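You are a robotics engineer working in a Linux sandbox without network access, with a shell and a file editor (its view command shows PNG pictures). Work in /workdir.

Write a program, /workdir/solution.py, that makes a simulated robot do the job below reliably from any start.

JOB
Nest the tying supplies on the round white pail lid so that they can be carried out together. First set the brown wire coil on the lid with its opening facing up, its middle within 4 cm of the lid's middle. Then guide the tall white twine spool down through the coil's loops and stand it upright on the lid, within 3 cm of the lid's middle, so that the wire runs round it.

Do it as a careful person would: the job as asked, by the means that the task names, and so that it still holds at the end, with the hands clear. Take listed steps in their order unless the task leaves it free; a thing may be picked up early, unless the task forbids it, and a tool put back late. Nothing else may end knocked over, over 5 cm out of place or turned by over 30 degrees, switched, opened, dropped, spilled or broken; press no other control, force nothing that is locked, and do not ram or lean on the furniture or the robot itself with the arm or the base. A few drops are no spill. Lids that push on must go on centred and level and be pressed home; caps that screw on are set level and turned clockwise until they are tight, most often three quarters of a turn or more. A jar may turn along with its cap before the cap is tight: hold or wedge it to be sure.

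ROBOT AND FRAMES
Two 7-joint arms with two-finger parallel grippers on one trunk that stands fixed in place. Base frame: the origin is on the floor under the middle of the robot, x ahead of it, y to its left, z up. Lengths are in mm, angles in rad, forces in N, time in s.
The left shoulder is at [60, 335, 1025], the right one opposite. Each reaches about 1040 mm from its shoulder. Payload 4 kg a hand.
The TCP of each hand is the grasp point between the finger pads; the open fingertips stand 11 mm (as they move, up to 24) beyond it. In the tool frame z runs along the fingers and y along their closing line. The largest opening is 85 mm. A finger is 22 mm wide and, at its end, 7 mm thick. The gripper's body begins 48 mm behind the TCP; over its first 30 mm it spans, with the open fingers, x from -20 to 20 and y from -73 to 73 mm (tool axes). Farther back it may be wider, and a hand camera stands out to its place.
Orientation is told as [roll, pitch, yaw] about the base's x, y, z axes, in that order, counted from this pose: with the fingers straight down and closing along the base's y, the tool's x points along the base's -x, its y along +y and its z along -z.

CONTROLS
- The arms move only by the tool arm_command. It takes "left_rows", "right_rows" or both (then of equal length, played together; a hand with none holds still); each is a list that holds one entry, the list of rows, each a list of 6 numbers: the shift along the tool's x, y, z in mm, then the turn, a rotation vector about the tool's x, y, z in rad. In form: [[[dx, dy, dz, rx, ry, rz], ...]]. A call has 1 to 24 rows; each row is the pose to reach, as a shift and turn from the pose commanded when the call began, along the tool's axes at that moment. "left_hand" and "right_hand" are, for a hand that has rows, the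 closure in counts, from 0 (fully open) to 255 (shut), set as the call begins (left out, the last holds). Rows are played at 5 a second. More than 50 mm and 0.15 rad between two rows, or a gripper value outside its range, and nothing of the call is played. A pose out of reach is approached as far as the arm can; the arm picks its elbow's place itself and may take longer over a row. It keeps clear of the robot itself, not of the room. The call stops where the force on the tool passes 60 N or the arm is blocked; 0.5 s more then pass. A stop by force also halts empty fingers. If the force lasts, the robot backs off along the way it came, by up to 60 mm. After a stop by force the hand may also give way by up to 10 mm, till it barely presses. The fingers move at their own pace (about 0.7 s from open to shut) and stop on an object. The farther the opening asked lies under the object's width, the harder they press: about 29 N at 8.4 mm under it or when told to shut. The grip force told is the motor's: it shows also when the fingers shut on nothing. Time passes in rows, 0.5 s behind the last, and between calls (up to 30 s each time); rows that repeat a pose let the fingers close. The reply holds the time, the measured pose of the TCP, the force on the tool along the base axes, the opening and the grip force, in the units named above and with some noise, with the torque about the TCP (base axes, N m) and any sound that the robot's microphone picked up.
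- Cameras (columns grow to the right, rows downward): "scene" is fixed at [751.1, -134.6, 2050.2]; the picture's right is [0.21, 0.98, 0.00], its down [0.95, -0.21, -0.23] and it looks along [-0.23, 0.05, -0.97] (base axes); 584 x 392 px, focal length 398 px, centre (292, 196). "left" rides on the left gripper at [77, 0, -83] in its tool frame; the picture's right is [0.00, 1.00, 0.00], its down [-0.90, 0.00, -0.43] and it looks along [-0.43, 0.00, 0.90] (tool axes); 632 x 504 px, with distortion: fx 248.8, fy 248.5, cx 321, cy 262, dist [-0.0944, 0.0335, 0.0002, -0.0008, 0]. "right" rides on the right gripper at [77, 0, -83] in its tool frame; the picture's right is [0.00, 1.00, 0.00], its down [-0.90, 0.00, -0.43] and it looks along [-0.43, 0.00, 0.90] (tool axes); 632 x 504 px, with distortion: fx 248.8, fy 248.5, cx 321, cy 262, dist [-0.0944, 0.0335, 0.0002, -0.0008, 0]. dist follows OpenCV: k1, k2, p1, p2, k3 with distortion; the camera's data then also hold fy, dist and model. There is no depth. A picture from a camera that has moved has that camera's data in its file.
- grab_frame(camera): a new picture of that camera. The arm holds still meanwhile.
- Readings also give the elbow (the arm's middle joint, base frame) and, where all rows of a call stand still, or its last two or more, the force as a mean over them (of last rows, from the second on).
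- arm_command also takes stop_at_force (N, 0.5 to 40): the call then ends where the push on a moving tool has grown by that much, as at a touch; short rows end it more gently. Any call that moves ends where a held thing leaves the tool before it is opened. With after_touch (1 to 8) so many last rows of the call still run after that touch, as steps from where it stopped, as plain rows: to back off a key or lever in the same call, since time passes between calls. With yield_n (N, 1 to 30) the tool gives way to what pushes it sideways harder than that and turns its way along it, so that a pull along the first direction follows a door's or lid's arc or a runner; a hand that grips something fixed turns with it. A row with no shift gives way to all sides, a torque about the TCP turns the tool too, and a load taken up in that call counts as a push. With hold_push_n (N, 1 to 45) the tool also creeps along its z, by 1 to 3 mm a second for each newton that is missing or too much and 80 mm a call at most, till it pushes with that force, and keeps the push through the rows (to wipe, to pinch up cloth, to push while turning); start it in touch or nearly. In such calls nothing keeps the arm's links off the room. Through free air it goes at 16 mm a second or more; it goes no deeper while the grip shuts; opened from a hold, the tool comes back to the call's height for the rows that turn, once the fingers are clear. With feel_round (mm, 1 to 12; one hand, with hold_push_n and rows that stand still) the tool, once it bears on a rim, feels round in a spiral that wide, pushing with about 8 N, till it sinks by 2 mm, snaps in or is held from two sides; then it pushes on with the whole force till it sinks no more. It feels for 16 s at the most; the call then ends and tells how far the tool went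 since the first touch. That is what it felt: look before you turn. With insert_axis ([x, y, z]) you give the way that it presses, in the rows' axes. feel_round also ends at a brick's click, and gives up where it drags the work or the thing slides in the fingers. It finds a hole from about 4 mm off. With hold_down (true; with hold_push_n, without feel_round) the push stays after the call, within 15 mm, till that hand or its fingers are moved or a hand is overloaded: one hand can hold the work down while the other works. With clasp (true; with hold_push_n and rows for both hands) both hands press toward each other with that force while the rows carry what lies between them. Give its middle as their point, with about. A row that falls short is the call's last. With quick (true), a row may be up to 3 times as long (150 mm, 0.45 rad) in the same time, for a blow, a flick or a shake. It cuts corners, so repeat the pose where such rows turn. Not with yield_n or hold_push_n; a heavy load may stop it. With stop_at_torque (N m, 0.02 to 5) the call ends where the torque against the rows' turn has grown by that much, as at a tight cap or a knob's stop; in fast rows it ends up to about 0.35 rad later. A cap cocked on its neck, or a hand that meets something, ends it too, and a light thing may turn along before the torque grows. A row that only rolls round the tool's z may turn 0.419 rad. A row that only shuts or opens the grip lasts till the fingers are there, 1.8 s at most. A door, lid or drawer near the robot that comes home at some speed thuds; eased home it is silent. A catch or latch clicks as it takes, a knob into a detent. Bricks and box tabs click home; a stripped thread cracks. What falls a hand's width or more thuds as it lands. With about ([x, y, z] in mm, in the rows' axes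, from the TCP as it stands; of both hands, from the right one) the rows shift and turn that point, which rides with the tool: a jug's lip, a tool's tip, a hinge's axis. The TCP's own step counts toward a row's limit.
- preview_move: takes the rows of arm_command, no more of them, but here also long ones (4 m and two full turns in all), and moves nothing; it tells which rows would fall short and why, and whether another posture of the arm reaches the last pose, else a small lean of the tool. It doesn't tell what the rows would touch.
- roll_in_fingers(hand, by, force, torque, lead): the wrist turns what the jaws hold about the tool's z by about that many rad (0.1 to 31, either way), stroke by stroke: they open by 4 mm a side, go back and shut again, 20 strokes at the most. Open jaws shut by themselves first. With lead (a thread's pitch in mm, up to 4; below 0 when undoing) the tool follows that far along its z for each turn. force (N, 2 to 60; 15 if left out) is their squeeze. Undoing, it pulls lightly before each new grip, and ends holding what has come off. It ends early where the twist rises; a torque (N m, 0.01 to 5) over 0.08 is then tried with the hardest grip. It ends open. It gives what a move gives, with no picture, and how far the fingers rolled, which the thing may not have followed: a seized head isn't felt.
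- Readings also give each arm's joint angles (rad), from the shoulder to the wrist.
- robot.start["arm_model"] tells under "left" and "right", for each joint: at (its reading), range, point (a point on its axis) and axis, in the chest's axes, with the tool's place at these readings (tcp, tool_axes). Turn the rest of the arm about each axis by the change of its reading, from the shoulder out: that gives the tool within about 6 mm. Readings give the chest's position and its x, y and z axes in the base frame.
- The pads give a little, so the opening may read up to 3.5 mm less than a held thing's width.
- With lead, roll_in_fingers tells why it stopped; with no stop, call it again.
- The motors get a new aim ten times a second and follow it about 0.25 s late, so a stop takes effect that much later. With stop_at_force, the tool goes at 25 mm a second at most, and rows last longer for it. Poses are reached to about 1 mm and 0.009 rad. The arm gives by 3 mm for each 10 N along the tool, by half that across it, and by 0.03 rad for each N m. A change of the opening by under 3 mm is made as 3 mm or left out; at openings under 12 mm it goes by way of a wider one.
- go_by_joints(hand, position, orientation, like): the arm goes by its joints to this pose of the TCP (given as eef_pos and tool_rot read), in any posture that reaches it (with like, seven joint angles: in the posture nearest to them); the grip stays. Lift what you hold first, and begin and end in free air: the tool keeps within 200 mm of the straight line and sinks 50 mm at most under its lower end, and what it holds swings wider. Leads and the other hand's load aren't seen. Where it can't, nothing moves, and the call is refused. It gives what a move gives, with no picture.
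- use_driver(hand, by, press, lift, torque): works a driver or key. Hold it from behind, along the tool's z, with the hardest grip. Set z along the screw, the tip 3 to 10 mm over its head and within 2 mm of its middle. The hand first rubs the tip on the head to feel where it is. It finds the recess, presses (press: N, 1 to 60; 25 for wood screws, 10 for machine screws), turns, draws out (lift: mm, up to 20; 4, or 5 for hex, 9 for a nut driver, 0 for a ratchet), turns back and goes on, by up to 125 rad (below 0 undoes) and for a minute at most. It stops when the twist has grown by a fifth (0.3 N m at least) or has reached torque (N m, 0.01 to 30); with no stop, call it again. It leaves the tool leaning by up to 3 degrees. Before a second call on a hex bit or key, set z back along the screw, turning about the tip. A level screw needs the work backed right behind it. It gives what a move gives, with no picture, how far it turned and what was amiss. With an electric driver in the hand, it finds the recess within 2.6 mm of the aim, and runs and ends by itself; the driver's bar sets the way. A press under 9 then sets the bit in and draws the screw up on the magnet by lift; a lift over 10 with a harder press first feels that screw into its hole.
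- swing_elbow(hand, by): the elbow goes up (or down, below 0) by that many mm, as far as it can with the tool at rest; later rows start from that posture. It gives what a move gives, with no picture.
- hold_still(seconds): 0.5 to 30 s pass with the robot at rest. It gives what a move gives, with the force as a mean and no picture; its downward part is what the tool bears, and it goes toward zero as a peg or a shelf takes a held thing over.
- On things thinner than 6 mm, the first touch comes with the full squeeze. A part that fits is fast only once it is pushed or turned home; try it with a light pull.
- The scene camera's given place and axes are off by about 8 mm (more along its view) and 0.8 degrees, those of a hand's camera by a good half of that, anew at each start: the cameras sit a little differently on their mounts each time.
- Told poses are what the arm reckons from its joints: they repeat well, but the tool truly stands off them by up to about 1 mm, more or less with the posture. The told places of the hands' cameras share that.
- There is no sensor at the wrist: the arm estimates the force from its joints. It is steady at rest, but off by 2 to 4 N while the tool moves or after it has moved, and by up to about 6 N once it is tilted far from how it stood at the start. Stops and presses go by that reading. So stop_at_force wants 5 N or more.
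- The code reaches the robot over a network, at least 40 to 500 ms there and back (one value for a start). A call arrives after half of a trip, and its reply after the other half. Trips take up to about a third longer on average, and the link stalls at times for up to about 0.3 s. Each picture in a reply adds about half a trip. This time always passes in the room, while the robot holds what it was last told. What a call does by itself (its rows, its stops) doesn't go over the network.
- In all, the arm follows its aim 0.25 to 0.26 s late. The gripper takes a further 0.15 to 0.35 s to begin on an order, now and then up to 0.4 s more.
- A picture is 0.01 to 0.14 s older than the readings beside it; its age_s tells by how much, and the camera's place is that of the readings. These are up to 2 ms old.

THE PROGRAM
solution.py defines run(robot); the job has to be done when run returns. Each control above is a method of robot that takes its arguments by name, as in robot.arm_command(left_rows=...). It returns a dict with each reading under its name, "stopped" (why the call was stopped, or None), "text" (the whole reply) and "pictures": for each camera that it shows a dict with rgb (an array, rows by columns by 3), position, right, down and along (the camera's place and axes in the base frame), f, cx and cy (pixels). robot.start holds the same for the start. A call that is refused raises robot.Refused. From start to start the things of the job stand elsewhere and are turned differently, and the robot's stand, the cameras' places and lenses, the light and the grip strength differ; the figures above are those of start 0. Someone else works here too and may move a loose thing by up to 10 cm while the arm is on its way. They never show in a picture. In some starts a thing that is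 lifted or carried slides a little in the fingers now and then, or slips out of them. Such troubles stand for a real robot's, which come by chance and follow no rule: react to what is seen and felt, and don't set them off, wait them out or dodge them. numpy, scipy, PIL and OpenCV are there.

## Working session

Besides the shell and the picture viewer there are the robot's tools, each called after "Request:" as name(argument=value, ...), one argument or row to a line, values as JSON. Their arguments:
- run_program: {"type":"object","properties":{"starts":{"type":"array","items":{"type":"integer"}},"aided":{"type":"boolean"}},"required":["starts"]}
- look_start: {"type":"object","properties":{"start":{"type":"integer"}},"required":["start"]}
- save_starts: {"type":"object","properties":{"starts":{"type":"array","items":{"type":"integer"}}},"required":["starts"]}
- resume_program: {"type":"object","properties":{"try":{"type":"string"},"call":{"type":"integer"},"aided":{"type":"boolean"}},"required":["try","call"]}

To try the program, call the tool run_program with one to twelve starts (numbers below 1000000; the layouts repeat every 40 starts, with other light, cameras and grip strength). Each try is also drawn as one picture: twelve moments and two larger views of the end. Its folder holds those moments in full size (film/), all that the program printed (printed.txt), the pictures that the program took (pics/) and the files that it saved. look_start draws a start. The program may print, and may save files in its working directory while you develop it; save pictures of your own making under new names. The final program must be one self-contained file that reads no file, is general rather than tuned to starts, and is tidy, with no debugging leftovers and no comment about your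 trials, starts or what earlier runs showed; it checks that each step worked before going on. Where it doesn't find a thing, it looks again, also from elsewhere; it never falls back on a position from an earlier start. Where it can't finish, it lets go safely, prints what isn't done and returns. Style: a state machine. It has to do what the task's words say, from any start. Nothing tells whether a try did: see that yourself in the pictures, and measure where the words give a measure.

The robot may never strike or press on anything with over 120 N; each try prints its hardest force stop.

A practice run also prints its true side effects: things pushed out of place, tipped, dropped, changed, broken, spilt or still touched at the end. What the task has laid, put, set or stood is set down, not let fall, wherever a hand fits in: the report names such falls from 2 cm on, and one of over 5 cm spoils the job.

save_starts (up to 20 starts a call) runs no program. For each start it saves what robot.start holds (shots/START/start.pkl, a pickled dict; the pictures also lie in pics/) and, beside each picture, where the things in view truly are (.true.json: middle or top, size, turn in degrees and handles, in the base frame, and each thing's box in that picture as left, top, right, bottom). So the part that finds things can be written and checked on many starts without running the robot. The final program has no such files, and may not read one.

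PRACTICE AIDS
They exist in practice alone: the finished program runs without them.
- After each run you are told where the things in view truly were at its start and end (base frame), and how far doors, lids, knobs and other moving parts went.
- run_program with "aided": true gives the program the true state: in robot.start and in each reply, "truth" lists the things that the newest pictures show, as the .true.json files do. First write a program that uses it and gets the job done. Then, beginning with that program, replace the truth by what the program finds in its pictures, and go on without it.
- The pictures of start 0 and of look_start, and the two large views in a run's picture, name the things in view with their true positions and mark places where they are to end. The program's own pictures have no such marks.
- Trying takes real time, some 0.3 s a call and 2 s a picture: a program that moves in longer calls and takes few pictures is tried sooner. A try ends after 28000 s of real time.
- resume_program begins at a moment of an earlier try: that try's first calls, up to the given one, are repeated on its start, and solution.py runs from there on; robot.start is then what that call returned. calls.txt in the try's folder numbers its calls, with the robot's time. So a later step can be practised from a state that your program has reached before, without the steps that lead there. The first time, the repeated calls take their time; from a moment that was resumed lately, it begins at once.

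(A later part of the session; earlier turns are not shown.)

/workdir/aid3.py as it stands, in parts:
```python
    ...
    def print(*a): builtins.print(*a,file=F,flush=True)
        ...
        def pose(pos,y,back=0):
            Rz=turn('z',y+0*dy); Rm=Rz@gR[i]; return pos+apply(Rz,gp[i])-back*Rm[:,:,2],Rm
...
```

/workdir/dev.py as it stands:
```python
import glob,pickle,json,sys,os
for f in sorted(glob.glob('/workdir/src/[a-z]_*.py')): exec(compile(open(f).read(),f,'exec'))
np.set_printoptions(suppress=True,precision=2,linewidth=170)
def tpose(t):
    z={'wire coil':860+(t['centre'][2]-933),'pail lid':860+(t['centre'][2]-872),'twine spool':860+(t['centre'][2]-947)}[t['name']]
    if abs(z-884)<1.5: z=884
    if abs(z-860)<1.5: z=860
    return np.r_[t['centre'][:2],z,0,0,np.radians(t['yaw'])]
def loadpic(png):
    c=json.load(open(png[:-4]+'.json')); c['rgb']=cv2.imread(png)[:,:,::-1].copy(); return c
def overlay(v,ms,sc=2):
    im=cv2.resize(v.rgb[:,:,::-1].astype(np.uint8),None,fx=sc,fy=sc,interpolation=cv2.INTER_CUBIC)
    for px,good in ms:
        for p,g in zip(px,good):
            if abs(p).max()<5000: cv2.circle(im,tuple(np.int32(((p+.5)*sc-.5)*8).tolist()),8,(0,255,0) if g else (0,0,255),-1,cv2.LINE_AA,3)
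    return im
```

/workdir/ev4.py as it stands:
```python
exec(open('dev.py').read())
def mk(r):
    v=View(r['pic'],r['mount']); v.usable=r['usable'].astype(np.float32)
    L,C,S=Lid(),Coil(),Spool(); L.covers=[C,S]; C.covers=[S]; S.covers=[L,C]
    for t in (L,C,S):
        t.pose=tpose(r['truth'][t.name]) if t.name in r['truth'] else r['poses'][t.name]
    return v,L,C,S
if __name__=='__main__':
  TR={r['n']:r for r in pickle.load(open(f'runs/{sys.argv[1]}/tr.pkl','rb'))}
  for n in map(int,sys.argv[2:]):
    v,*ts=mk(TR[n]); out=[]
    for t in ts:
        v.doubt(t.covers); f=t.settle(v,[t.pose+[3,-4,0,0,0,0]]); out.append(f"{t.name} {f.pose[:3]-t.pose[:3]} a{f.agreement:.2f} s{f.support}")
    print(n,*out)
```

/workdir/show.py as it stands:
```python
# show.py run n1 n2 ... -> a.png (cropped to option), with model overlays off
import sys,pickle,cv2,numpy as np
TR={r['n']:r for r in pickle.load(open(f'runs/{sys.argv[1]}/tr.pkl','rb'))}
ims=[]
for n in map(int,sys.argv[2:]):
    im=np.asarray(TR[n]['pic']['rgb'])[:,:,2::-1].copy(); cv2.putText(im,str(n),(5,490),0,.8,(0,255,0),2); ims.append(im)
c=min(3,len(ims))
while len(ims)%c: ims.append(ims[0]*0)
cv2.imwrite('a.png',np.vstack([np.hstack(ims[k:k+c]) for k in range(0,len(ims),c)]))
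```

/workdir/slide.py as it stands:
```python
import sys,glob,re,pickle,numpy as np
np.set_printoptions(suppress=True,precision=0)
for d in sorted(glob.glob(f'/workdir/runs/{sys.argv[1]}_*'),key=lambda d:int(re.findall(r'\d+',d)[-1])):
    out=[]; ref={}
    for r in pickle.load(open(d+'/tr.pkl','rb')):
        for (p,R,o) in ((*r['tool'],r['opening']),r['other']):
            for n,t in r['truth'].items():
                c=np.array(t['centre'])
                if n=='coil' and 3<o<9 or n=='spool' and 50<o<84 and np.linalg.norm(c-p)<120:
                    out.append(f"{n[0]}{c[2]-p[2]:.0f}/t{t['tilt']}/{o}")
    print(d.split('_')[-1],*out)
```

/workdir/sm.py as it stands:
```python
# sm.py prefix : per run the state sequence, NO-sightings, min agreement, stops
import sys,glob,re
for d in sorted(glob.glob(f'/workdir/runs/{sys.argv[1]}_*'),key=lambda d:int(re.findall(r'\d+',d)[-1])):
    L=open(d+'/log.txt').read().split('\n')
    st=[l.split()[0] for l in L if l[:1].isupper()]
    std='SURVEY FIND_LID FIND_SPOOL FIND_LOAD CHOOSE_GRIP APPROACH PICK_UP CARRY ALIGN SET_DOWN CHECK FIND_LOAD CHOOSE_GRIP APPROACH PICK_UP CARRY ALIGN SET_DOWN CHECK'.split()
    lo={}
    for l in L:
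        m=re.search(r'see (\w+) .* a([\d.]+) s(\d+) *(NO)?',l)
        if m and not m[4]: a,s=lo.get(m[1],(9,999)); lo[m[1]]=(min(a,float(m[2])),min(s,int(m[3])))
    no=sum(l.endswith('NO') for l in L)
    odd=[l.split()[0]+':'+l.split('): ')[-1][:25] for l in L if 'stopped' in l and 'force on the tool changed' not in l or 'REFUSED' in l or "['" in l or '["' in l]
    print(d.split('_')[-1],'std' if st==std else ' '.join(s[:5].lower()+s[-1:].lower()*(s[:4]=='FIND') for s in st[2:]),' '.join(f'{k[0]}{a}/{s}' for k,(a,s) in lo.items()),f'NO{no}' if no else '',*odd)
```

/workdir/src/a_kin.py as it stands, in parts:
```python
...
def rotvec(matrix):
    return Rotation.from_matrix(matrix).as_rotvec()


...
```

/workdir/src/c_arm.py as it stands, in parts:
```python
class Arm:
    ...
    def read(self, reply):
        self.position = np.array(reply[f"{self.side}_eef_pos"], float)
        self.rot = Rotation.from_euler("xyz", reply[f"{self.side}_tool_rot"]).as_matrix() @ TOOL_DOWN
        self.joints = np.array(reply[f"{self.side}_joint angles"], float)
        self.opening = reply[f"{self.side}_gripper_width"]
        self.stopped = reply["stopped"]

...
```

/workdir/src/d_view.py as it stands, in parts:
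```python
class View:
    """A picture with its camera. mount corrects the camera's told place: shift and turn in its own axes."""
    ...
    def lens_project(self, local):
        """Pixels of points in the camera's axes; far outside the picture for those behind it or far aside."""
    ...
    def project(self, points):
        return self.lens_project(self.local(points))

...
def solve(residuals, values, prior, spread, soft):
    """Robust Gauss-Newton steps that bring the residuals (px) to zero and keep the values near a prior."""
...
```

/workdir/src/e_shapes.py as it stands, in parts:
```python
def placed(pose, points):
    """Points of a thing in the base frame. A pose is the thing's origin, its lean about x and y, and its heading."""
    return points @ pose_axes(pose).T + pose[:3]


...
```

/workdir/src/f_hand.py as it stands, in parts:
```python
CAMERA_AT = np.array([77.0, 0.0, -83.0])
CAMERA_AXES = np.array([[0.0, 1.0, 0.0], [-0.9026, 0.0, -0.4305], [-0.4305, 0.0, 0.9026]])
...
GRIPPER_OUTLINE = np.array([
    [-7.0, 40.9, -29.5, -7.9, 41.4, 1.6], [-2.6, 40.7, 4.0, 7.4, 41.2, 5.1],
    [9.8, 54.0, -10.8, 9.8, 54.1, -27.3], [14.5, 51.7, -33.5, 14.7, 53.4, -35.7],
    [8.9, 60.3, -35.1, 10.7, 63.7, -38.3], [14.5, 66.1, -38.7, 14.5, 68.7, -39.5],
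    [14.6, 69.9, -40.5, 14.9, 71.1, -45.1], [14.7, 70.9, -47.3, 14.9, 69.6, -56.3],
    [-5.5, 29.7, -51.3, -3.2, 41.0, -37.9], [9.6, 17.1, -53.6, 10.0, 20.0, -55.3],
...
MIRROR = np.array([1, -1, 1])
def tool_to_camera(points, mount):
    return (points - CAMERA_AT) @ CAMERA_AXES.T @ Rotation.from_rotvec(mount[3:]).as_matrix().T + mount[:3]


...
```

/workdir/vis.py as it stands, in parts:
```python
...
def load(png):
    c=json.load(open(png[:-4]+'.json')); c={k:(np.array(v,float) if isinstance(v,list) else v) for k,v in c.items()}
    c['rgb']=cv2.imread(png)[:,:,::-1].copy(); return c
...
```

Request:
run_program(
  starts=[10,12,14,15,16,17,18,19,20,21,22,23],
  aided=true,
)

```text
start 10: the program ran to its end; ended at 119 s after 50 calls; force stops 0; side effects: none; picture: runs/012_start10/film.png
truly, at the start (base frame, mm): wire coil middle [525.0, -434.0, 933.0], turned 108.0 degrees; pail lid middle [396.0, 38.0, 872.0], turned -17.0 degrees; twine spool middle [492.0, 462.0, 947.0], turned -3.0 degrees; glass stirring rod middle [565.0, 261.0, 864.0], turned -176.0 degrees; fuel beaker middle [645.0, 96.0, 908.0], turned -88.0 degrees; lye beaker middle [640.0, -104.0, 895.0], turned -88.0 degrees; magnetic stir bar middle [663.0, -194.0, 864.0], turned -98.0 degrees; tag roll middle [605.0, 415.0, 885.0], turned -178.0 degrees; methanol beaker middle [733.0, -202.0, 908.0], turned -88.0 degrees; catch beaker middle [742.0, 189.0, 908.0], turned -88.0 degrees; oil beaker middle [738.0, -11.0, 908.0], turned -88.0 degrees
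truly, at the end (base frame, mm): wire coil middle [397.0, 40.0, 957.0], turned 108.0 degrees; pail lid middle [396.0, 38.0, 872.0], turned -17.0 degrees; twine spool middle [396.0, 33.0, 972.0], turned -75.0 degrees; glass stirring rod middle [565.0, 261.0, 864.0], turned -176.0 degrees; tag roll middle [605.0, 415.0, 885.0], turned -178.0 degrees; lye beaker middle [640.0, -104.0, 895.0], turned -88.0 degrees
truly, parts that move: acidity meter switch slides from 0 (shut) to 12 (open) mm: -0 at the start, -0 to -0 on the way, -0 at the end; stirrer hotplate heat dial turns from 0 (shut) to 140 (open) degrees: 0 at the start, 0 to 0 on the way, 0 at the end; tube spinner switch turns from 0 (shut) to 70 (open) degrees: 0 at the start, 0 to 0 on the way, 0 at the end; stirrer hotplate stir switch turns from 0 (shut) to 70 (open) degrees: 0 at the start, 0 to 0 on the way, 0 at the end; flow cup cock turns from 0 (shut) to 90 (open) degrees: -0 at the start, -0 to -0 on the way, -0 at the end; label printer print key slides from 0 (shut) to 5 (open) mm: -0 at the start, -0 to -0 on the way, -0 at the end; bench scale tare key slides from 0 (shut) to 5 (open) mm: -0 at the start, -0 to -0 on the way, -0 at the end
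Done: the coil lies on the lid and the spool stands inside it.

start 12: the program ran to its end; ended at 125 s after 52 calls; force stops 0; side effects: none; picture: runs/012_start12/film.png
truly, at the start (base frame, mm): wire coil middle [505.0, -466.0, 933.0], turned -177.0 degrees; pail lid middle [472.0, 193.0, 872.0], turned 56.0 degrees; twine spool middle [470.0, 405.0, 947.0], turned -97.0 degrees; lye beaker middle [702.0, -158.0, 895.0], turned -91.0 degrees; magnetic stir bar middle [721.0, -248.0, 864.0], turned -101.0 degrees; fuel beaker middle [715.0, 42.0, 908.0], turned -91.0 degrees; methanol beaker middle [791.0, -259.0, 908.0], turned -91.0 degrees; oil beaker middle [804.0, -69.0, 908.0], turned -91.0 degrees
truly, at the end (base frame, mm): wire coil middle [473.0, 196.0, 956.0], turned -117.0 degrees; pail lid middle [473.0, 193.0, 872.0], turned 56.0 degrees; twine spool middle [471.0, 189.0, 971.0], turned -97.0 degrees; acidity meter switch middle [693.0, 541.0, 886.0], slid to -0.0 (shut 0.0, open 12.0); lye beaker middle [702.0, -158.0, 895.0], turned -91.0 degrees; tag roll middle [690.0, 363.0, 885.0], turned 179.0 degrees; acidity meter middle [694.0, 611.0, 871.0], turned 179.0 degrees; fuel beaker middle [715.0, 42.0, 908.0], turned -91.0 degrees
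truly, parts that move: acidity meter switch slides from 0 (shut) to 12 (open) mm: -0 at the start, -0 to -0 on the way, -0 at the end; stirrer hotplate heat dial turns from 0 (shut) to 140 (open) degrees: 0 at the start, 0 to 0 on the way, 0 at the end; bench scale tare key slides from 0 (shut) to 5 (open) mm: -0 at the start, -0 to -0 on the way, -0 at the end
Done: the coil lies on the lid and the spool stands inside it.

start 14: the program ran to its end; ended at 136 s after 51 calls; force stops 0; side effects: none; picture: runs/012_start14/film.png
truly, at the start (base frame, mm): wire coil middle [452.0, -318.0, 933.0], turned -57.0 degrees; pail lid middle [452.0, 87.0, 872.0], turned -73.0 degrees; twine spool middle [555.0, 424.0, 947.0], turned -142.0 degrees; lye beaker middle [682.0, -120.0, 895.0], turned -96.0 degrees
truly, at the end (base frame, mm): wire coil middle [453.0, 88.0, 956.0], turned -72.0 degrees; pail lid middle [452.0, 87.0, 872.0], turned -73.0 degrees; twine spool middle [454.0, 85.0, 971.0], turned -159.0 degrees; lye beaker middle [682.0, -120.0, 895.0], turned -96.0 degrees; glass stirring rod middle [652.0, 252.0, 864.0], turned 176.0 degrees; magnetic stir bar middle [693.0, -211.0, 864.0], turned -106.0 degrees; tag roll middle [712.0, 400.0, 885.0], turned 174.0 degrees
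truly, parts that move: acidity meter switch slides from 0 (shut) to 12 (open) mm: -0 at the start, -0 to -0 on the way, -0 at the end; bench scale tare key slides from 0 (shut) to 5 (open) mm: -0 at the start, -0 to -0 on the way, -0 at the end; label printer print key slides from 0 (shut) to 5 (open) mm: -0 at the start, -0 to -0 on the way, -0 at the end
Done: the coil lies on the lid and the spool stands inside it.

start 15: the program ran to its end; ended at 128 s after 50 calls; force stops 0; side effects: none; picture: runs/012_start15/film.png
truly, at the start (base frame, mm): wire coil middle [535.0, -413.0, 933.0], turned -65.0 degrees; pail lid middle [450.0, 235.0, 872.0], turned 12.0 degrees; twine spool middle [474.0, 466.0, 947.0], turned -67.0 degrees; glass stirring rod middle [595.0, 346.0, 864.0], turned -175.0 degrees; fuel beaker middle [678.0, 183.0, 908.0], turned -87.0 degrees; lye beaker middle [679.0, -17.0, 895.0], turned -87.0 degrees; tag roll middle [631.0, 501.0, 885.0], turned -177.0 degrees
truly, at the end (base frame, mm): wire coil middle [451.0, 236.0, 956.0], turned 70.0 degrees; pail lid middle [450.0, 235.0, 872.0], turned 12.0 degrees; twine spool middle [449.0, 230.0, 971.0], turned -67.0 degrees; tag roll middle [631.0, 501.0, 885.0], turned -177.0 degrees; acidity meter switch middle [622.0, 679.0, 886.0], slid to -0.0 (shut 0.0, open 12.0); glass stirring rod middle [595.0, 346.0, 864.0], turned -175.0 degrees; lye beaker middle [679.0, -17.0, 895.0], turned -87.0 degrees; acidity meter middle [618.0, 749.0, 871.0], turned -177.0 degrees
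truly, parts that move: acidity meter switch slides from 0 (shut) to 12 (open) mm: -0 at the start, -0 to -0 on the way, -0 at the end; stirrer hotplate stir switch turns from 0 (shut) to 70 (open) degrees: 0 at the start, 0 to 0 on the way, 0 at the end; stirrer hotplate heat dial turns from 0 (shut) to 140 (open) degrees: 0 at the start, 0 to 0 on the way, 0 at the end; label printer print key slides from 0 (shut) to 5 (open) mm: -0 at the start, -0 to -0 on the way, -0 at the end; flow cup cock turns from 0 (shut) to 90 (open) degrees: -0 at the start, -0 to -0 on the way, -0 at the end; bench scale tare key slides from 0 (shut) to 5 (open) mm: -0 at the start, -0 to -0 on the way, -0 at the end
Done: the coil lies on the lid and the spool stands inside it.

start 16: the program ran to its end; ended at 157 s after 50 calls; force stops 0; side effects: none; picture: runs/012_start16/film.png
truly, at the start (base frame, mm): wire coil middle [498.0, -236.0, 933.0], turned -109.0 degrees; pail lid middle [403.0, 66.0, 872.0], turned 98.0 degrees; twine spool middle [380.0, 465.0, 947.0], turned -122.0 degrees; glass stirring rod middle [595.0, 274.0, 864.0], turned -176.0 degrees; tag roll middle [633.0, 428.0, 885.0], turned -178.0 degrees; lye beaker middle [675.0, -91.0, 895.0], turned -88.0 degrees; fuel beaker middle [677.0, 110.0, 908.0], turned -88.0 degrees; catch beaker middle [773.0, 204.0, 908.0], turned -88.0 degrees; magnetic stir bar middle [699.0, -180.0, 864.0], turned -98.0 degrees; acidity meter switch middle [625.0, 606.0, 886.0], slid to -0.0 (shut 0.0, open 12.0); oil beaker middle [771.0, 3.0, 908.0], turned -88.0 degrees
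truly, at the end (base frame, mm): wire coil middle [403.0, 67.0, 956.0], turned -109.0 degrees; pail lid middle [403.0, 66.0, 872.0], turned 98.0 degrees; twine spool middle [403.0, 65.0, 971.0], turned -126.0 degrees; glass stirring rod middle [595.0, 274.0, 864.0], turned -176.0 degrees; tag roll middle [633.0, 428.0, 885.0], turned -178.0 degrees
truly, parts that move: acidity meter switch slides from 0 (shut) to 12 (open) mm: -0 at the start, -0 to -0 on the way, -0 at the end; stirrer hotplate heat dial turns from 0 (shut) to 140 (open) degrees: 0 at the start, 0 to 0 on the way, 0 at the end
Done: the coil lies on the lid and the spool stands inside it.

start 17: the program ran to its end; ended at 151 s after 54 calls; force stops 0; side effects: none; picture: runs/012_start17/film.png
truly, at the start (base frame, mm): wire coil middle [502.0, -456.0, 933.0], turned -80.0 degrees; pail lid middle [441.0, -57.0, 872.0], turned -57.0 degrees; twine spool middle [515.0, 380.0, 947.0], turned 78.0 degrees; lye beaker middle [649.0, -96.0, 895.0], turned -92.0 degrees; magnetic stir bar middle [665.0, -187.0, 864.0], turned -102.0 degrees; methanol beaker middle [735.0, -200.0, 908.0], turned -92.0 degrees; glass stirring rod middle [599.0, 273.0, 864.0], turned 180.0 degrees; fuel beaker middle [667.0, 103.0, 908.0], turned -92.0 degrees; oil beaker middle [752.0, -10.0, 908.0], turned -92.0 degrees; titration beaker middle [727.0, -410.0, 898.0], turned -92.0 degrees
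truly, at the end (base frame, mm): wire coil middle [441.0, -58.0, 957.0], turned -80.0 degrees; pail lid middle [441.0, -57.0, 872.0], turned -57.0 degrees; twine spool middle [440.0, -62.0, 971.0], turned 75.0 degrees; glass stirring rod middle [599.0, 273.0, 864.0], turned 180.0 degrees; fuel beaker middle [667.0, 103.0, 908.0], turned -92.0 degrees; tag roll middle [649.0, 424.0, 885.0], turned 178.0 degrees; magnetic stir bar middle [665.0, -187.0, 864.0], turned -102.0 degrees
truly, parts that move: burette stopcock turns from 0 (shut) to 90 (open) degrees: -0 at the start, -0 to -0 on the way, -0 at the end; acidity meter switch slides from 0 (shut) to 12 (open) mm: -0 at the start, -0 to -0 on the way, -0 at the end; bench scale tare key slides from 0 (shut) to 5 (open) mm: -0 at the start, -0 to -0 on the way, -0 at the end; label printer print key slides from 0 (shut) to 5 (open) mm: -0 at the start, -0 to -0 on the way, -0 at the end; stirrer hotplate stir switch turns from 0 (shut) to 70 (open) degrees: 0 at the start, 0 to 0 on the way, 0 at the end; stirrer hotplate heat dial turns from 0 (shut) to 140 (open) degrees: 0 at the start, 0 to 0 on the way, 0 at the end
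Done: the coil lies on the lid and the spool stands inside it.

start 18: the program ran to its end; ended at 129 s after 49 calls; force stops 0; side effects: none; picture: runs/012_start18/film.png
truly, at the start (base frame, mm): wire coil middle [487.0, -486.0, 933.0], turned -44.0 degrees; pail lid middle [418.0, 7.0, 872.0], turned 106.0 degrees; twine spool middle [434.0, 220.0, 947.0], turned -82.0 degrees; fuel beaker middle [689.0, 63.0, 908.0], turned -93.0 degrees; glass stirring rod middle [622.0, 233.0, 864.0], turned 179.0 degrees; lye beaker middle [669.0, -137.0, 895.0], turned -93.0 degrees; catch beaker middle [793.0, 148.0, 908.0], turned -93.0 degrees; oil beaker middle [773.0, -52.0, 908.0], turned -93.0 degrees; tag roll middle [674.0, 384.0, 885.0], turned 177.0 degrees
truly, at the end (base frame, mm): wire coil middle [419.0, 6.0, 957.0], turned -59.0 degrees; pail lid middle [418.0, 7.0, 872.0], turned 106.0 degrees; twine spool middle [420.0, 7.0, 971.0], turned -37.0 degrees; glass stirring rod middle [622.0, 233.0, 864.0], turned 179.0 degrees; tag roll middle [674.0, 384.0, 885.0], turned 177.0 degrees
Done: the coil lies on the lid and the spool stands inside it.

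start 19: the program ran to its end; ended at 138 s after 71 calls; force stops 0; side effects: none; picture: runs/012_start19/film.png
truly, at the start (base frame, mm): wire coil middle [446.0, -539.0, 933.0], turned 165.0 degrees; pail lid middle [509.0, -85.0, 872.0], turned 89.0 degrees; twine spool middle [430.0, 209.0, 947.0], turned 171.0 degrees; fuel beaker middle [668.0, 89.0, 908.0], turned -91.0 degrees; lye beaker middle [656.0, -110.0, 895.0], turned -91.0 degrees; glass stirring rod middle [596.0, 258.0, 864.0], turned -179.0 degrees; oil beaker middle [757.0, -22.0, 908.0], turned -91.0 degrees; catch beaker middle [769.0, 178.0, 908.0], turned -91.0 degrees; magnetic stir bar middle [675.0, -201.0, 864.0], turned -101.0 degrees
truly, at the end (base frame, mm): wire coil middle [446.0, -539.0, 933.0], turned 165.0 degrees; pail lid middle [509.0, -85.0, 872.0], turned 89.0 degrees; twine spool middle [430.0, 209.0, 947.0], turned 171.0 degrees; glass stirring rod middle [596.0, 258.0, 864.0], turned -179.0 degrees; fuel beaker middle [668.0, 89.0, 908.0], turned -91.0 degrees; sealed oil tube middle [721.0, -571.0, 919.0], turned 179.0 degrees; sealed oil tube middle [720.0, -611.0, 919.0], turned 179.0 degrees; tag roll middle [642.0, 410.0, 885.0], turned 179.0 degrees; sealed oil tube middle [720.0, -651.0, 919.0], turned 179.0 degrees; titration beaker middle [742.0, -422.0, 898.0], turned -91.0 degrees; sealed oil tube middle [719.0, -691.0, 919.0], turned 179.0 degrees; tube stand middle [720.0, -631.0, 883.0], turned 179.0 degrees; catch beaker middle [769.0, 178.0, 908.0], turned -91.0 degrees
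Not done: the coil is not on the lid, and the spool does not stand inside the coil; step 'find_load' failed too often for the coil.

start 20: the program ran to its end; ended at 123 s after 52 calls; force stops 0; side effects: none; picture: runs/012_start20/film.png
truly, at the start (base frame, mm): wire coil middle [608.0, -494.0, 933.0], turned 120.0 degrees; pail lid middle [612.0, 32.0, 872.0], turned 57.0 degrees; twine spool middle [641.0, 487.0, 947.0], turned -39.0 degrees; lye beaker middle [802.0, -92.0, 895.0], turned -93.0 degrees; glass stirring rod middle [754.0, 278.0, 864.0], turned 179.0 degrees
truly, at the end (base frame, mm): wire coil middle [613.0, 31.0, 957.0], turned -90.0 degrees; pail lid middle [612.0, 32.0, 872.0], turned 57.0 degrees; twine spool middle [613.0, 29.0, 971.0], turned -39.0 degrees; glass stirring rod middle [754.0, 278.0, 864.0], turned 179.0 degrees; tag roll middle [806.0, 429.0, 885.0], turned 177.0 degrees; lye beaker middle [802.0, -92.0, 895.0], turned -93.0 degrees; magnetic stir bar middle [818.0, -183.0, 864.0], turned -103.0 degrees; fuel beaker middle [821.0, 108.0, 908.0], turned -93.0 degrees; methanol beaker middle [887.0, -196.0, 908.0], turned -93.0 degrees
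truly, parts that move: stirrer hotplate heat dial turns from 0 (shut) to 140 (open) degrees: 0 at the start, 0 to 0 on the way, 0 at the end; tube spinner switch turns from 0 (shut) to 70 (open) degrees: 0 at the start, 0 to 0 on the way, 0 at the end; stirrer hotplate stir switch turns from 0 (shut) to 70 (open) degrees: 0 at the start, 0 to 0 on the way, 0 at the end; acidity meter switch slides from 0 (shut) to 12 (open) mm: -0 at the start, -0 to -0 on the way, -0 at the end; bench scale tare key slides from 0 (shut) to 5 (open) mm: -0 at the start, -0 to -0 on the way, -0 at the end; label printer print key slides from 0 (shut) to 5 (open) mm: -0 at the start, -0 to -0 on the way, -0 at the end; flow cup cock turns from 0 (shut) to 90 (open) degrees: -0 at the start, -0 to -0 on the way, -0 at the end
Done: the coil lies on the lid and the spool stands inside it.

start 21: the program ran to its end; ended at 116 s after 49 calls; force stops 0; side effects: none; picture: runs/012_start21/film.png
truly, at the start (base frame, mm): wire coil middle [716.0, -439.0, 933.0], turned 39.0 degrees; pail lid middle [638.0, -8.0, 872.0], turned -2.0 degrees; twine spool middle [673.0, 477.0, 947.0], turned 103.0 degrees
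truly, at the end (base frame, mm): wire coil middle [640.0, -8.0, 957.0], turned 70.0 degrees; pail lid middle [638.0, -8.0, 872.0], turned -2.0 degrees; twine spool middle [637.0, -13.0, 971.0], turned 103.0 degrees; glass stirring rod middle [805.0, 278.0, 864.0], turned -177.0 degrees; tag roll middle [847.0, 431.0, 885.0], turned -179.0 degrees; fuel beaker middle [884.0, 112.0, 908.0], turned -89.0 degrees
truly, parts that move: tube spinner switch turns from 0 (shut) to 70 (open) degrees: 0 at the start, 0 to 0 on the way, 0 at the end; stirrer hotplate stir switch turns from 0 (shut) to 70 (open) degrees: 0 at the start, 0 to 0 on the way, 0 at the end; stirrer hotplate heat dial turns from 0 (shut) to 140 (open) degrees: 0 at the start, 0 to 0 on the way, 0 at the end; flow cup cock turns from 0 (shut) to 90 (open) degrees: -0 at the start, -0 to -0 on the way, -0 at the end; acidity meter switch slides from 0 (shut) to 12 (open) mm: -0 at the start, -0 to -0 on the way, -0 at the end; bench scale tare key slides from 0 (shut) to 5 (open) mm: -0 at the start, -0 to -0 on the way, -0 at the end; label printer print key slides from 0 (shut) to 5 (open) mm: -0 at the start, -0 to -0 on the way, -0 at the end
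Done: the coil lies on the lid and the spool stands inside it.

start 22: the program ran to its end; ended at 143 s after 50 calls; force stops 0; side effects: none; picture: runs/012_start22/film.png
truly, at the start (base frame, mm): wire coil middle [540.0, -410.0, 933.0], turned -123.0 degrees; pail lid middle [494.0, -45.0, 872.0], turned 177.0 degrees; twine spool middle [535.0, 404.0, 947.0], turned 53.0 degrees; lye beaker middle [692.0, -114.0, 895.0], turned -92.0 degrees; magnetic stir bar middle [709.0, -205.0, 864.0], turned -102.0 degrees; methanol beaker middle [778.0, -218.0, 908.0], turned -92.0 degrees
truly, at the end (base frame, mm): wire coil middle [493.0, -43.0, 957.0], turned -108.0 degrees; pail lid middle [494.0, -45.0, 872.0], turned 177.0 degrees; twine spool middle [493.0, -48.0, 971.0], turned 53.0 degrees; glass stirring rod middle [643.0, 256.0, 864.0], turned 180.0 degrees; fuel beaker middle [711.0, 85.0, 908.0], turned -92.0 degrees; tag roll middle [694.0, 406.0, 885.0], turned 178.0 degrees; magnetic stir bar middle [709.0, -205.0, 864.0], turned -102.0 degrees; lye beaker middle [692.0, -114.0, 895.0], turned -92.0 degrees
truly, parts that move: stirrer hotplate heat dial turns from 0 (shut) to 140 (open) degrees: 0 at the start, 0 to 0 on the way, 0 at the end; acidity meter switch slides from 0 (shut) to 12 (open) mm: -0 at the start, -0 to -0 on the way, -0 at the end; bench scale tare key slides from 0 (shut) to 5 (open) mm: -0 at the start, -0 to -0 on the way, -0 at the end; label printer print key slides from 0 (shut) to 5 (open) mm: -0 at the start, -0 to -0 on the way, -0 at the end; stirrer hotplate stir switch turns from 0 (shut) to 70 (open) degrees: 0 at the start, 0 to 0 on the way, 0 at the end
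Done: the coil lies on the lid and the spool stands inside it.

start 23: the program ran to its end; ended at 115 s after 49 calls; force stops 0; side effects: none; picture: runs/012_start23/film.png
truly, at the start (base frame, mm): wire coil middle [422.0, -299.0, 933.0], turned -152.0 degrees; pail lid middle [449.0, 28.0, 872.0], turned -93.0 degrees; twine spool middle [561.0, 307.0, 947.0], turned 88.0 degrees; lye beaker middle [661.0, -172.0, 895.0], turned -96.0 degrees; fuel beaker middle [693.0, 26.0, 908.0], turned -96.0 degrees; magnetic stir bar middle [671.0, -264.0, 864.0], turned -106.0 degrees; oil beaker middle [770.0, -94.0, 908.0], turned -96.0 degrees; methanol beaker middle [739.0, -282.0, 908.0], turned -96.0 degrees; glass stirring rod middle [637.0, 200.0, 864.0], turned 176.0 degrees
truly, at the end (base frame, mm): wire coil middle [449.0, 31.0, 956.0], turned -107.0 degrees; pail lid middle [449.0, 28.0, 872.0], turned -93.0 degrees; twine spool middle [448.0, 23.0, 971.0], turned 88.0 degrees; lye beaker middle [661.0, -172.0, 895.0], turned -96.0 degrees; glass stirring rod middle [637.0, 200.0, 864.0], turned 176.0 degrees; magnetic stir bar middle [671.0, -264.0, 864.0], turned -106.0 degrees; tag roll middle [699.0, 347.0, 885.0], turned 174.0 degrees
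truly, parts that move: acidity meter switch slides from 0 (shut) to 12 (open) mm: -0 at the start, -0 to -0 on the way, -0 at the end; bench scale tare key slides from 0 (shut) to 5 (open) mm: -0 at the start, -0 to -0 on the way, -0 at the end; label printer print key slides from 0 (shut) to 5 (open) mm: -0 at the start, -0 to -0 on the way, -0 at the end
Done: the coil lies on the lid and the spool stands inside it.
```

```bash
cd /workdir && cat > lg.sh <<'E'
#!/bin/bash
# lg.sh run from to : compact log between call numbers
sed 's/  */ /g; s/F \[[^]]*\]//; s/\. / /g; s/\.\]/]/g; s/\[ /[/g; s/ lid:[^t]*t0//' /workdir/runs/$1/log.txt | awk -v a=$2 -v b=$3 '/^ #/{n=substr($1,2)+0} n>=a&&n<=b' | cut -c1-${4:-150}
E
chmod +x lg.sh; python3 sm.py 012; python3 slide.py 012; ./lg.sh 012_start19 4 16; python3 show.py 012_start19 10 12
```

```text
start10 std l0.93/57 s0.93/57 c0.96/63 
start12 std l0.99/50 s0.99/64 c0.97/60 
start14 std l0.93/52 s1.0/61 c0.92/66 
start15 std l0.92/45 s0.99/63 c0.95/58 
start16 std l0.87/55 s0.93/61 c0.9/58 
start17 std l0.88/46 s0.96/67 c0.96/59 
start18 std l0.88/56 s0.96/63 c0.91/62 
start19 find_l find_d choos appro back_ find_d choos appro back_ find_d choos appro back_ find_d choos appro back_ find_d choos appro back_ find_d choos appro back_ give_ l0.91/82 s1.0/90 c0.75/57 NO18
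start20 std l0.88/55 s0.98/59 c0.87/61 
start21 std l0.98/53 s0.96/58 c0.95/55 
start22 std l0.88/50 s0.93/57 c0.88/61 
start23 std l0.92/52 s0.88/65 c0.89/48 
start10 c23/t1/4.8 c24/t1/4.8 s-51/t1/79.7 s-54/t0/78.7
start12 c24/t1/4.8 c25/t1/4.8 s-50/t0/79.9 s-50/t0/79.9
start14 c21/t1/4.9 c24/t1/4.9 s-50/t0/79.1 s-56/t1/78.8
start15 c21/t1/4.9 c12/t4/4.3 s-49/t1/79.9 s-49/t1/79.9
start16 c22/t1/5.0 c23/t1/5.3 s-55/t0/78.9 s-60/t0/78.9
start17 c24/t1/4.9 c25/t1/4.9 c24/t1/4.9 c24/t1/4.9 s-48/t0/80.0 s-47/t0/80.0
start18 c23/t1/4.8 c24/t0/4.8 s-49/t0/80.1 s-49/t0/80.1
start19
start20 c24/t1/4.8 c23/t0/4.8 s-51/t1/79.6 s-50/t0/79.6
start21 c25/t1/4.7 c25/t0/4.7 s-49/t0/79.2 s-50/t1/79.2
start22 c21/t1/5.0 c24/t0/5.3 s-50/t1/79.2 s-50/t0/79.2
start23 c22/t1/4.7 c23/t1/4.7 s-50/t1/79.2 s-50/t0/79.2
 #4 look left coil:[446 -539 933] y165 t0 spool:[430 209 947] y171 t0
 see spool (429,210,857 l0 h0) a1.00 s90 
FIND_LOAD coil right
 #5 go_by right t21 [298.5 -463.7 1139.8] w 85.3  
 #6 look right coil:[446 -539 933] y165 t0 spool:[430 209 947] y171 t0
 see coil (440,-535,859 l0 h164) a0.99 s81 
CHOOSE_GRIP coil right
 #7 go_by left t28 [401.8 197.2 1125.2] w 85.3  
 plan (array([-0 , -81.2, 47.2]), array([-0 , -0.2, -1 ]), -75, array([-0.5, 0.1, -0.1, 1.4, -0.1, 1.6, 0.2]))
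APPROACH coil right
 #8 go_by right t31 [398.5 -452.9 1149.4] w 85.3  
 #9 arm_c right t33 [456.8 -474.1 1024.9] w 85.3  
 #10 look right coil:[446 -539 933] y165 t0 spool:[430 209 947] y171 t0
 see coil (445,-536,854 l0 h166) a0.90 s65 
 #11 arm_c right t35 [461.5 -468.7 972.6] w 85.3  
 #12 look right coil:[446 -539 933] y165 t0 spool:[430 209 947] y171 t0
 see coil (441,-532,859 l0 h164) a0.73 s35 NO
 see coil (441,-532,859 l0 h164) a0.73 s35 NO
 see coil (441,-532,859 l0 h164) a0.73 s35 NO
BACK_OFF coil right
 #13 arm_c right t38 [461.6 -468.6 972.5] w 52.5  
 #14 arm_c right t41 [456.2 -486.9 1091.6] w 52.5  
 #15 arm_c right t42 [429.7 -475.9 1149.8] w 52.5  
 #16 arm_c right t44 [429.2 -476 1149.7] w 85.3  
FIND_LOAD coil right
```

View /workdir/a.png

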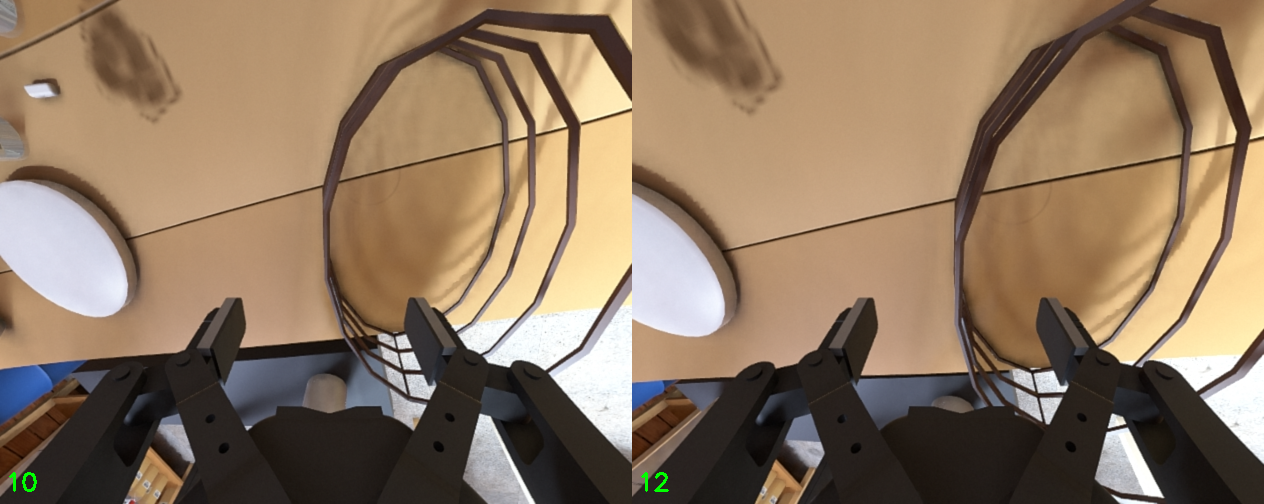

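```bash
cd /workdir && python3 - <<'E'
import pickle,numpy as np
np.set_printoptions(suppress=True,precision=3,linewidth=150)
for r in pickle.load(open('runs/012_start19/tr.pkl','rb'))[:12]: print(r['n'],r['cam'],r['mount'])
E
```

```text
2 left [ 1.115  3.029 13.018 -0.002 -0.002 -0.001]
4 left [ 1.112  3.014 13.026 -0.003 -0.002 -0.001]
6 right [ 2.644 -3.582 13.206  0.003 -0.006  0.   ]
10 right [ 2.623 -3.613 13.246  0.002 -0.006  0.   ]
12 right [ 2.61  -3.611 13.241  0.002 -0.005  0.   ]
18 right [ 2.608 -3.612 13.246  0.002 -0.005  0.   ]
21 right [ 2.612 -3.605 13.237  0.003 -0.005  0.   ]
23 right [ 2.599 -3.606 13.228  0.003 -0.005  0.   ]
29 right [ 2.598 -3.601 13.233  0.003 -0.005  0.   ]
32 right [ 2.598 -3.601 13.233  0.003 -0.005  0.   ]
34 right [ 2.598 -3.601 13.233  0.003 -0.005  0.   ]
40 right [ 2.598 -3.601 13.233  0.003 -0.005  0.   ]
```

```bash
cd /workdir && cat > cal4.py <<'E'
exec(open('ev4.py').read().split("if __name__")[0])
np.set_printoptions(suppress=True,precision=3,linewidth=150)
M={'coil':match_coil,'lid':match_lid,'spool':match_spool}
def truemount(TR,cam):
    rs=[r for r in TR if r['cam']==cam and r['opening']>84 and r['other'][2]>84][:6]
    m=np.r_[rs[-1]['mount'],0]
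    vs=[mk(r) for r in rs]
    def setm(v,r,m):
        told=np.array([r['pic'][k] for k in('right','down','along')],float)
        v.axes=Rotation.from_rotvec(m[3:6]).as_matrix()@told; v.position=np.array(r['pic']['position'])-v.axes.T@m[:3]
        v.focal=np.array([r['pic']['f'],r['pic']['fy']])*(1+m[6])
    for reach in (8,6,4,3):
        obs=[]
        for r,(v,*ts) in zip(rs,vs):
            setm(v,r,m)
            for t in ts:
                if t.name in r['truth'] and t.name!='spool' and np.linalg.norm(t.pose[:3]-v.position)<600:
                    p,f,n,g,s=M[t.name](v,t.pose,reach); obs.append((r,v,placed(t.pose,p[g]),f[g],n[g]))
        def res(m):
            o=[]
            for r,v,p,f,n in obs: setm(v,r,m); o.append(((v.project(p)-f)*n).sum(1))
            return np.concatenate(o)
        m=solve(res,m,np.zeros(7),np.r_[10,10,15,.02,.02,.02,.03],1.0)
    return m,rs[-1]['mount'],np.median(abs(res(m)))
for d in sys.argv[1:]:
    TR=pickle.load(open(f'runs/{d}/tr.pkl','rb'))
    for cam in ('right',):
        m,e,r=truemount(TR,cam); print(d[4:],'true',m[:3].round(1),(m[3:]*1000).round(),'est',e[:3].round(1),(e[3:]*1000).round(),round(r,2),TR[0]['pic']['f'])
E
python3 cal4.py $(cd runs; ls -d 012_*)
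```

```text
start10 true [ 0.3 -3.6  0.8] [-6. 13. -2. -3.] est [ 1.2 -4.2  2.2] [-6. 10. -0.] 0.34 248.8
start12 true [-2.3  0.9 13. ] [  2. -11.   9.  -1.] est [-4.  -0.5 13.1] [ 2. -3.  6.] 0.46 248.8
start14 true [1.6 6.2 0. ] [16.  9.  6. -8.] est [2.8 4.  2.8] [12.  4.  6.] 0.41 248.8
start15 true [ 0.2 -0.  -5.3] [-9.  3. -6. -3.] est [ 2.2  1.6 -2.3] [-2. -4. -7.] 0.36 248.8
start16 true [-1.4  1.2  3.2] [ 6. -8. -2. -7.] est [-3.3 -1.2  6.4] [ 0. -4. -1.] 0.62 248.8
start17 true [-0.8  0.7 10.9] [  3.   4. -14.  -4.] est [ 0.7 -1.  12. ] [ -0.   1. -10.] 0.37 248.8
start18 true [-1.4  1.2  2.7] [10.  0. -4. -4.] est [-1.6 -2.1  3.6] [ 2.  1. -5.] 0.49 248.8
start19 true [ 3.7 -3.3 22.2] [ 4. -5.  3. -5.] est [ 2.6 -3.6 13.2] [ 3. -5.  0.] 0.51 248.8
start20 true [-0.1  3.6  1.9] [10. -4.  6. -3.] est [-0.2  2.1  3.5] [ 6. -2.  1.] 0.45 248.8
start21 true [-0.7  0.4 -0.3] [ 8. 12.  6. -5.] est [ 1.2 -0.5  2.5] [6. 6. 7.] 0.37 248.8
start22 true [  0.9   1.6 -16.2] [ 5.  3. -4. -5.] est [ 5.8  4.5 -6.6] [15.  5. -8.] 0.35 248.8
start23 true [-2.1  0.3 -8.4] [ 6.  4.  2. -6.] est [-1.9 -0.5 -5.5] [5. 1. 2.] 0.47 248.8
```

```bash
cd /workdir && cat > t.py <<'E'
exec(open('ev4.py').read().split("if __name__")[0])
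ims=[]
for d,true in (('012_start19',[3.7,-3.3,22.2,.004,-.005,.003]),('012_start22',[.9,1.6,-16.2,.005,.003,-.004])):
    TR=[r for r in pickle.load(open(f'runs/{d}/tr.pkl','rb')) if r['cam']=='right' and r['opening']>84][:3]
    v=View(TR[0]['pic']); B=np.mean([View(r['pic']).rgb[...,:2].mean(2) for r in TR],0)
    im=cv2.cvtColor(np.clip(B*1.5,0,255).astype(np.uint8),cv2.COLOR_GRAY2BGR); im=cv2.resize(im[250:],None,fx=2.5,fy=2.5,interpolation=cv2.INTER_CUBIC)
    for m,c in ((np.array(true),(0,255,0)),(TR[-1]['mount'],(0,0,255))):
        for s in (np.ones(3),MIRROR):
            px=(v.lens_project(tool_to_camera(GRIPPER_OUTLINE*s,m))-[0,250]+.5)*2.5
            cv2.polylines(im,list(px.round().astype(np.int32)),False,c,1)
    ims.append(im)
cv2.imwrite('a.png',np.vstack(ims))
E
python3 t.py
```

```text
(no output)
```

View /workdir/a.png

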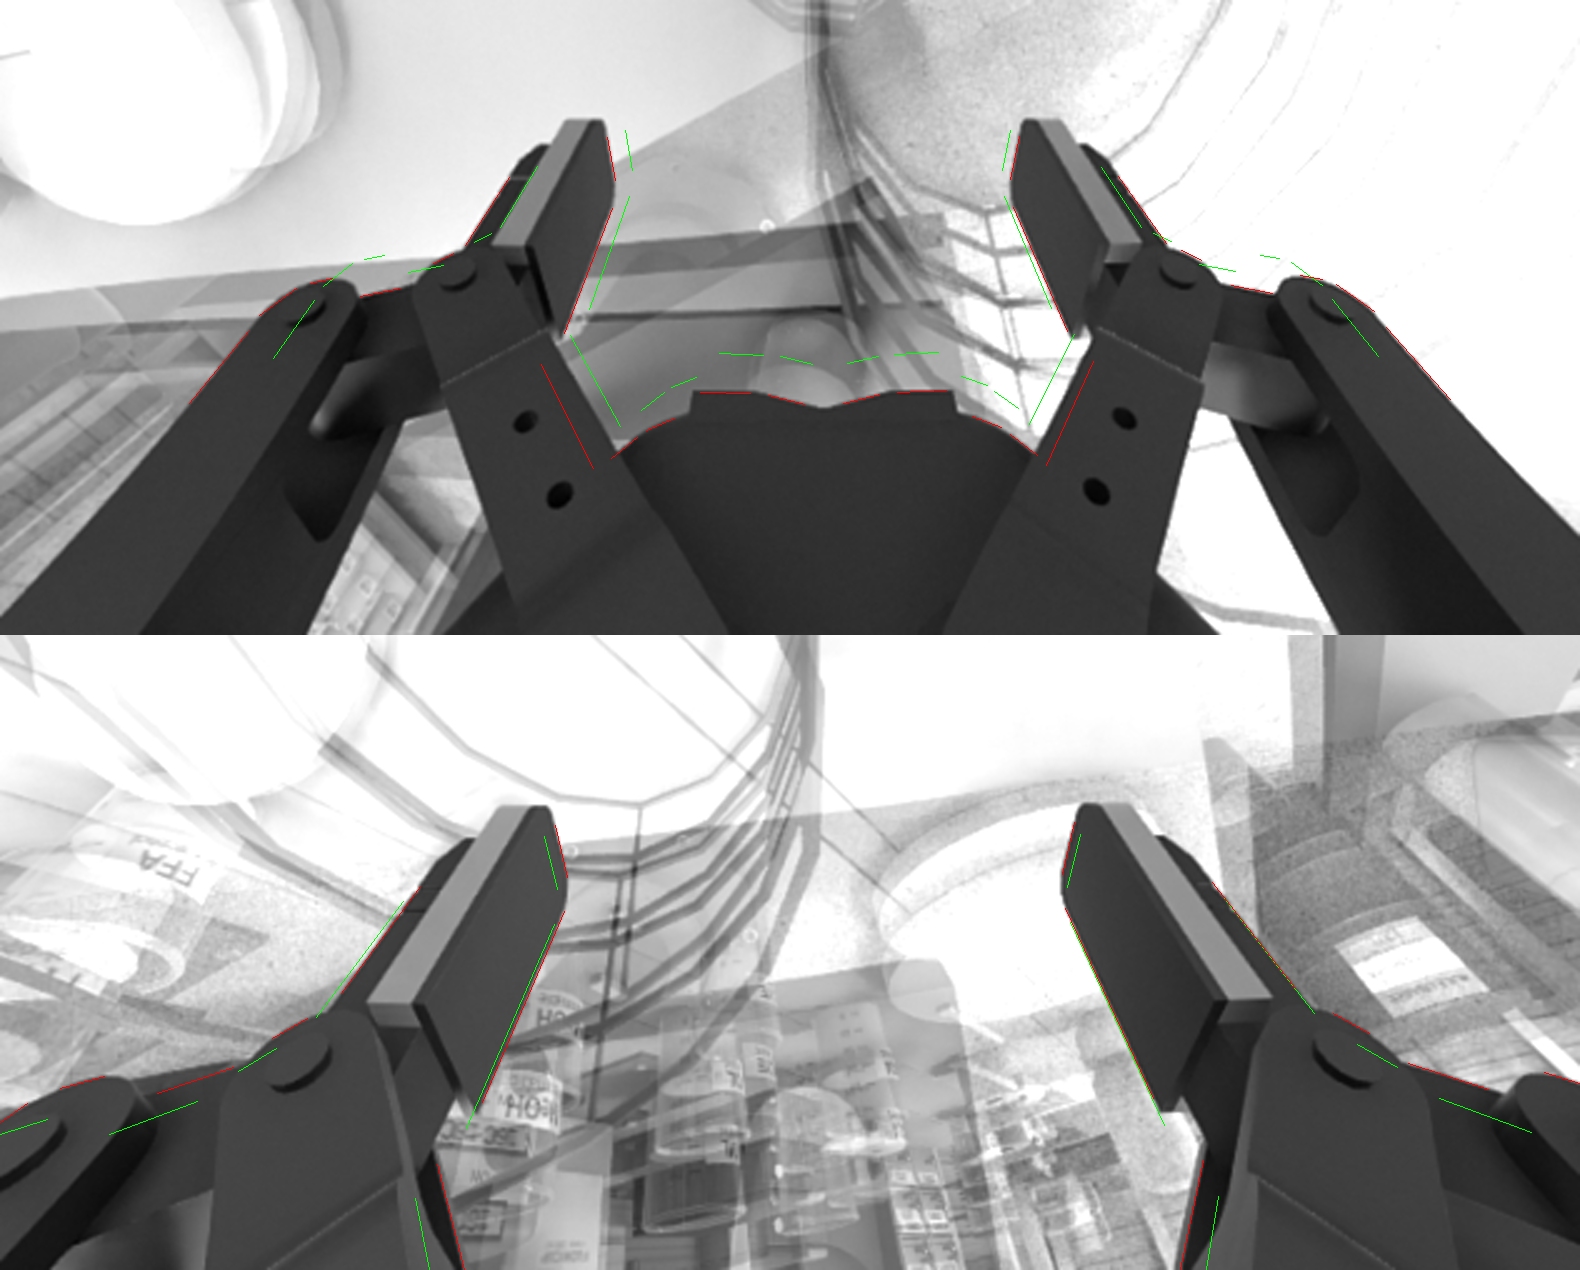

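```bash
cd /workdir && python3 - <<'E'
exec(open('dev.py').read())
for d in sorted(glob.glob('runs/012_*')):
    TR=pickle.load(open(d+'/tr.pkl','rb')); o=[]
    for cam in ('right','left'):
        r=[r for r in TR if r['cam']==cam][0]; p,R=r['tool']; A=np.array([r['pic'][k] for k in('right','down','along')])@R
        o+=[CAMERA_AXES@(R.T@(np.array(r['pic']['position'])-p)-CAMERA_AT),(rotvec(A@CAMERA_AXES.T)*1000).round(),r['pic']['f']]
    print(d[9:],*o)
E
```

```text
start10 [ 0.22  0.1  -0.73] [1. 1. 1.] 248.8 [ 0.16 -0.53  1.  ] [ 1. -1. -0.] 248.8
start12 [ 0.27  0.24 -0.31] [-1. -1. -2.] 248.8 [-0.31 -0.43  1.14] [-1. -1. -2.] 248.8
start14 [ 0.05 -0.04 -0.63] [-1. -1. -1.] 248.8 [ 0.27 -0.6   1.13] [-2.  0. -1.] 248.8
start15 [ 0.21  0.23 -0.66] [-1. -1.  1.] 248.8 [ 0.3  -0.2   1.07] [-1. -0. -1.] 248.8
start16 [ 0.28  0.16 -0.56] [-1.  2.  1.] 248.8 [ 0.27 -0.39  0.93] [ 1.  0. -0.] 248.8
start17 [ 0.11  0.06 -0.7 ] [-0.  1.  1.] 248.8 [ 0.05 -0.65  1.55] [-0. -0. -2.] 248.8
start18 [ 0.31  0.22 -0.69] [-0.  0. -0.] 248.8 [-0.06 -0.61  1.41] [ 0. -1. -1.] 248.8
start19 [0.18 0.34 9.57] [-2.  1.  2.] 248.8 [ 0.16 -0.4   4.38] [-0.  0. -2.] 248.8
start20 [-0.38  0.25 -0.94] [1. 0. 0.] 248.8 [-0.18 -0.58  1.35] [ 1. -0.  1.] 248.8
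start21 [ 0.15  0.16 -0.89] [-1. -1. -2.] 248.8 [ 0.37 -0.51  1.25] [-1. -0. -1.] 248.8
start22 [ 0.07  0.15 -0.7 ] [-0.  0.  1.] 248.8 [-0.01 -0.17  1.27] [-0.  1. -0.] 248.8
start23 [-0.11  0.05 -0.81] [-1. -2.  0.] 248.8 [ 0.07 -0.42  1.25] [-2.  1.  0.] 248.8
```

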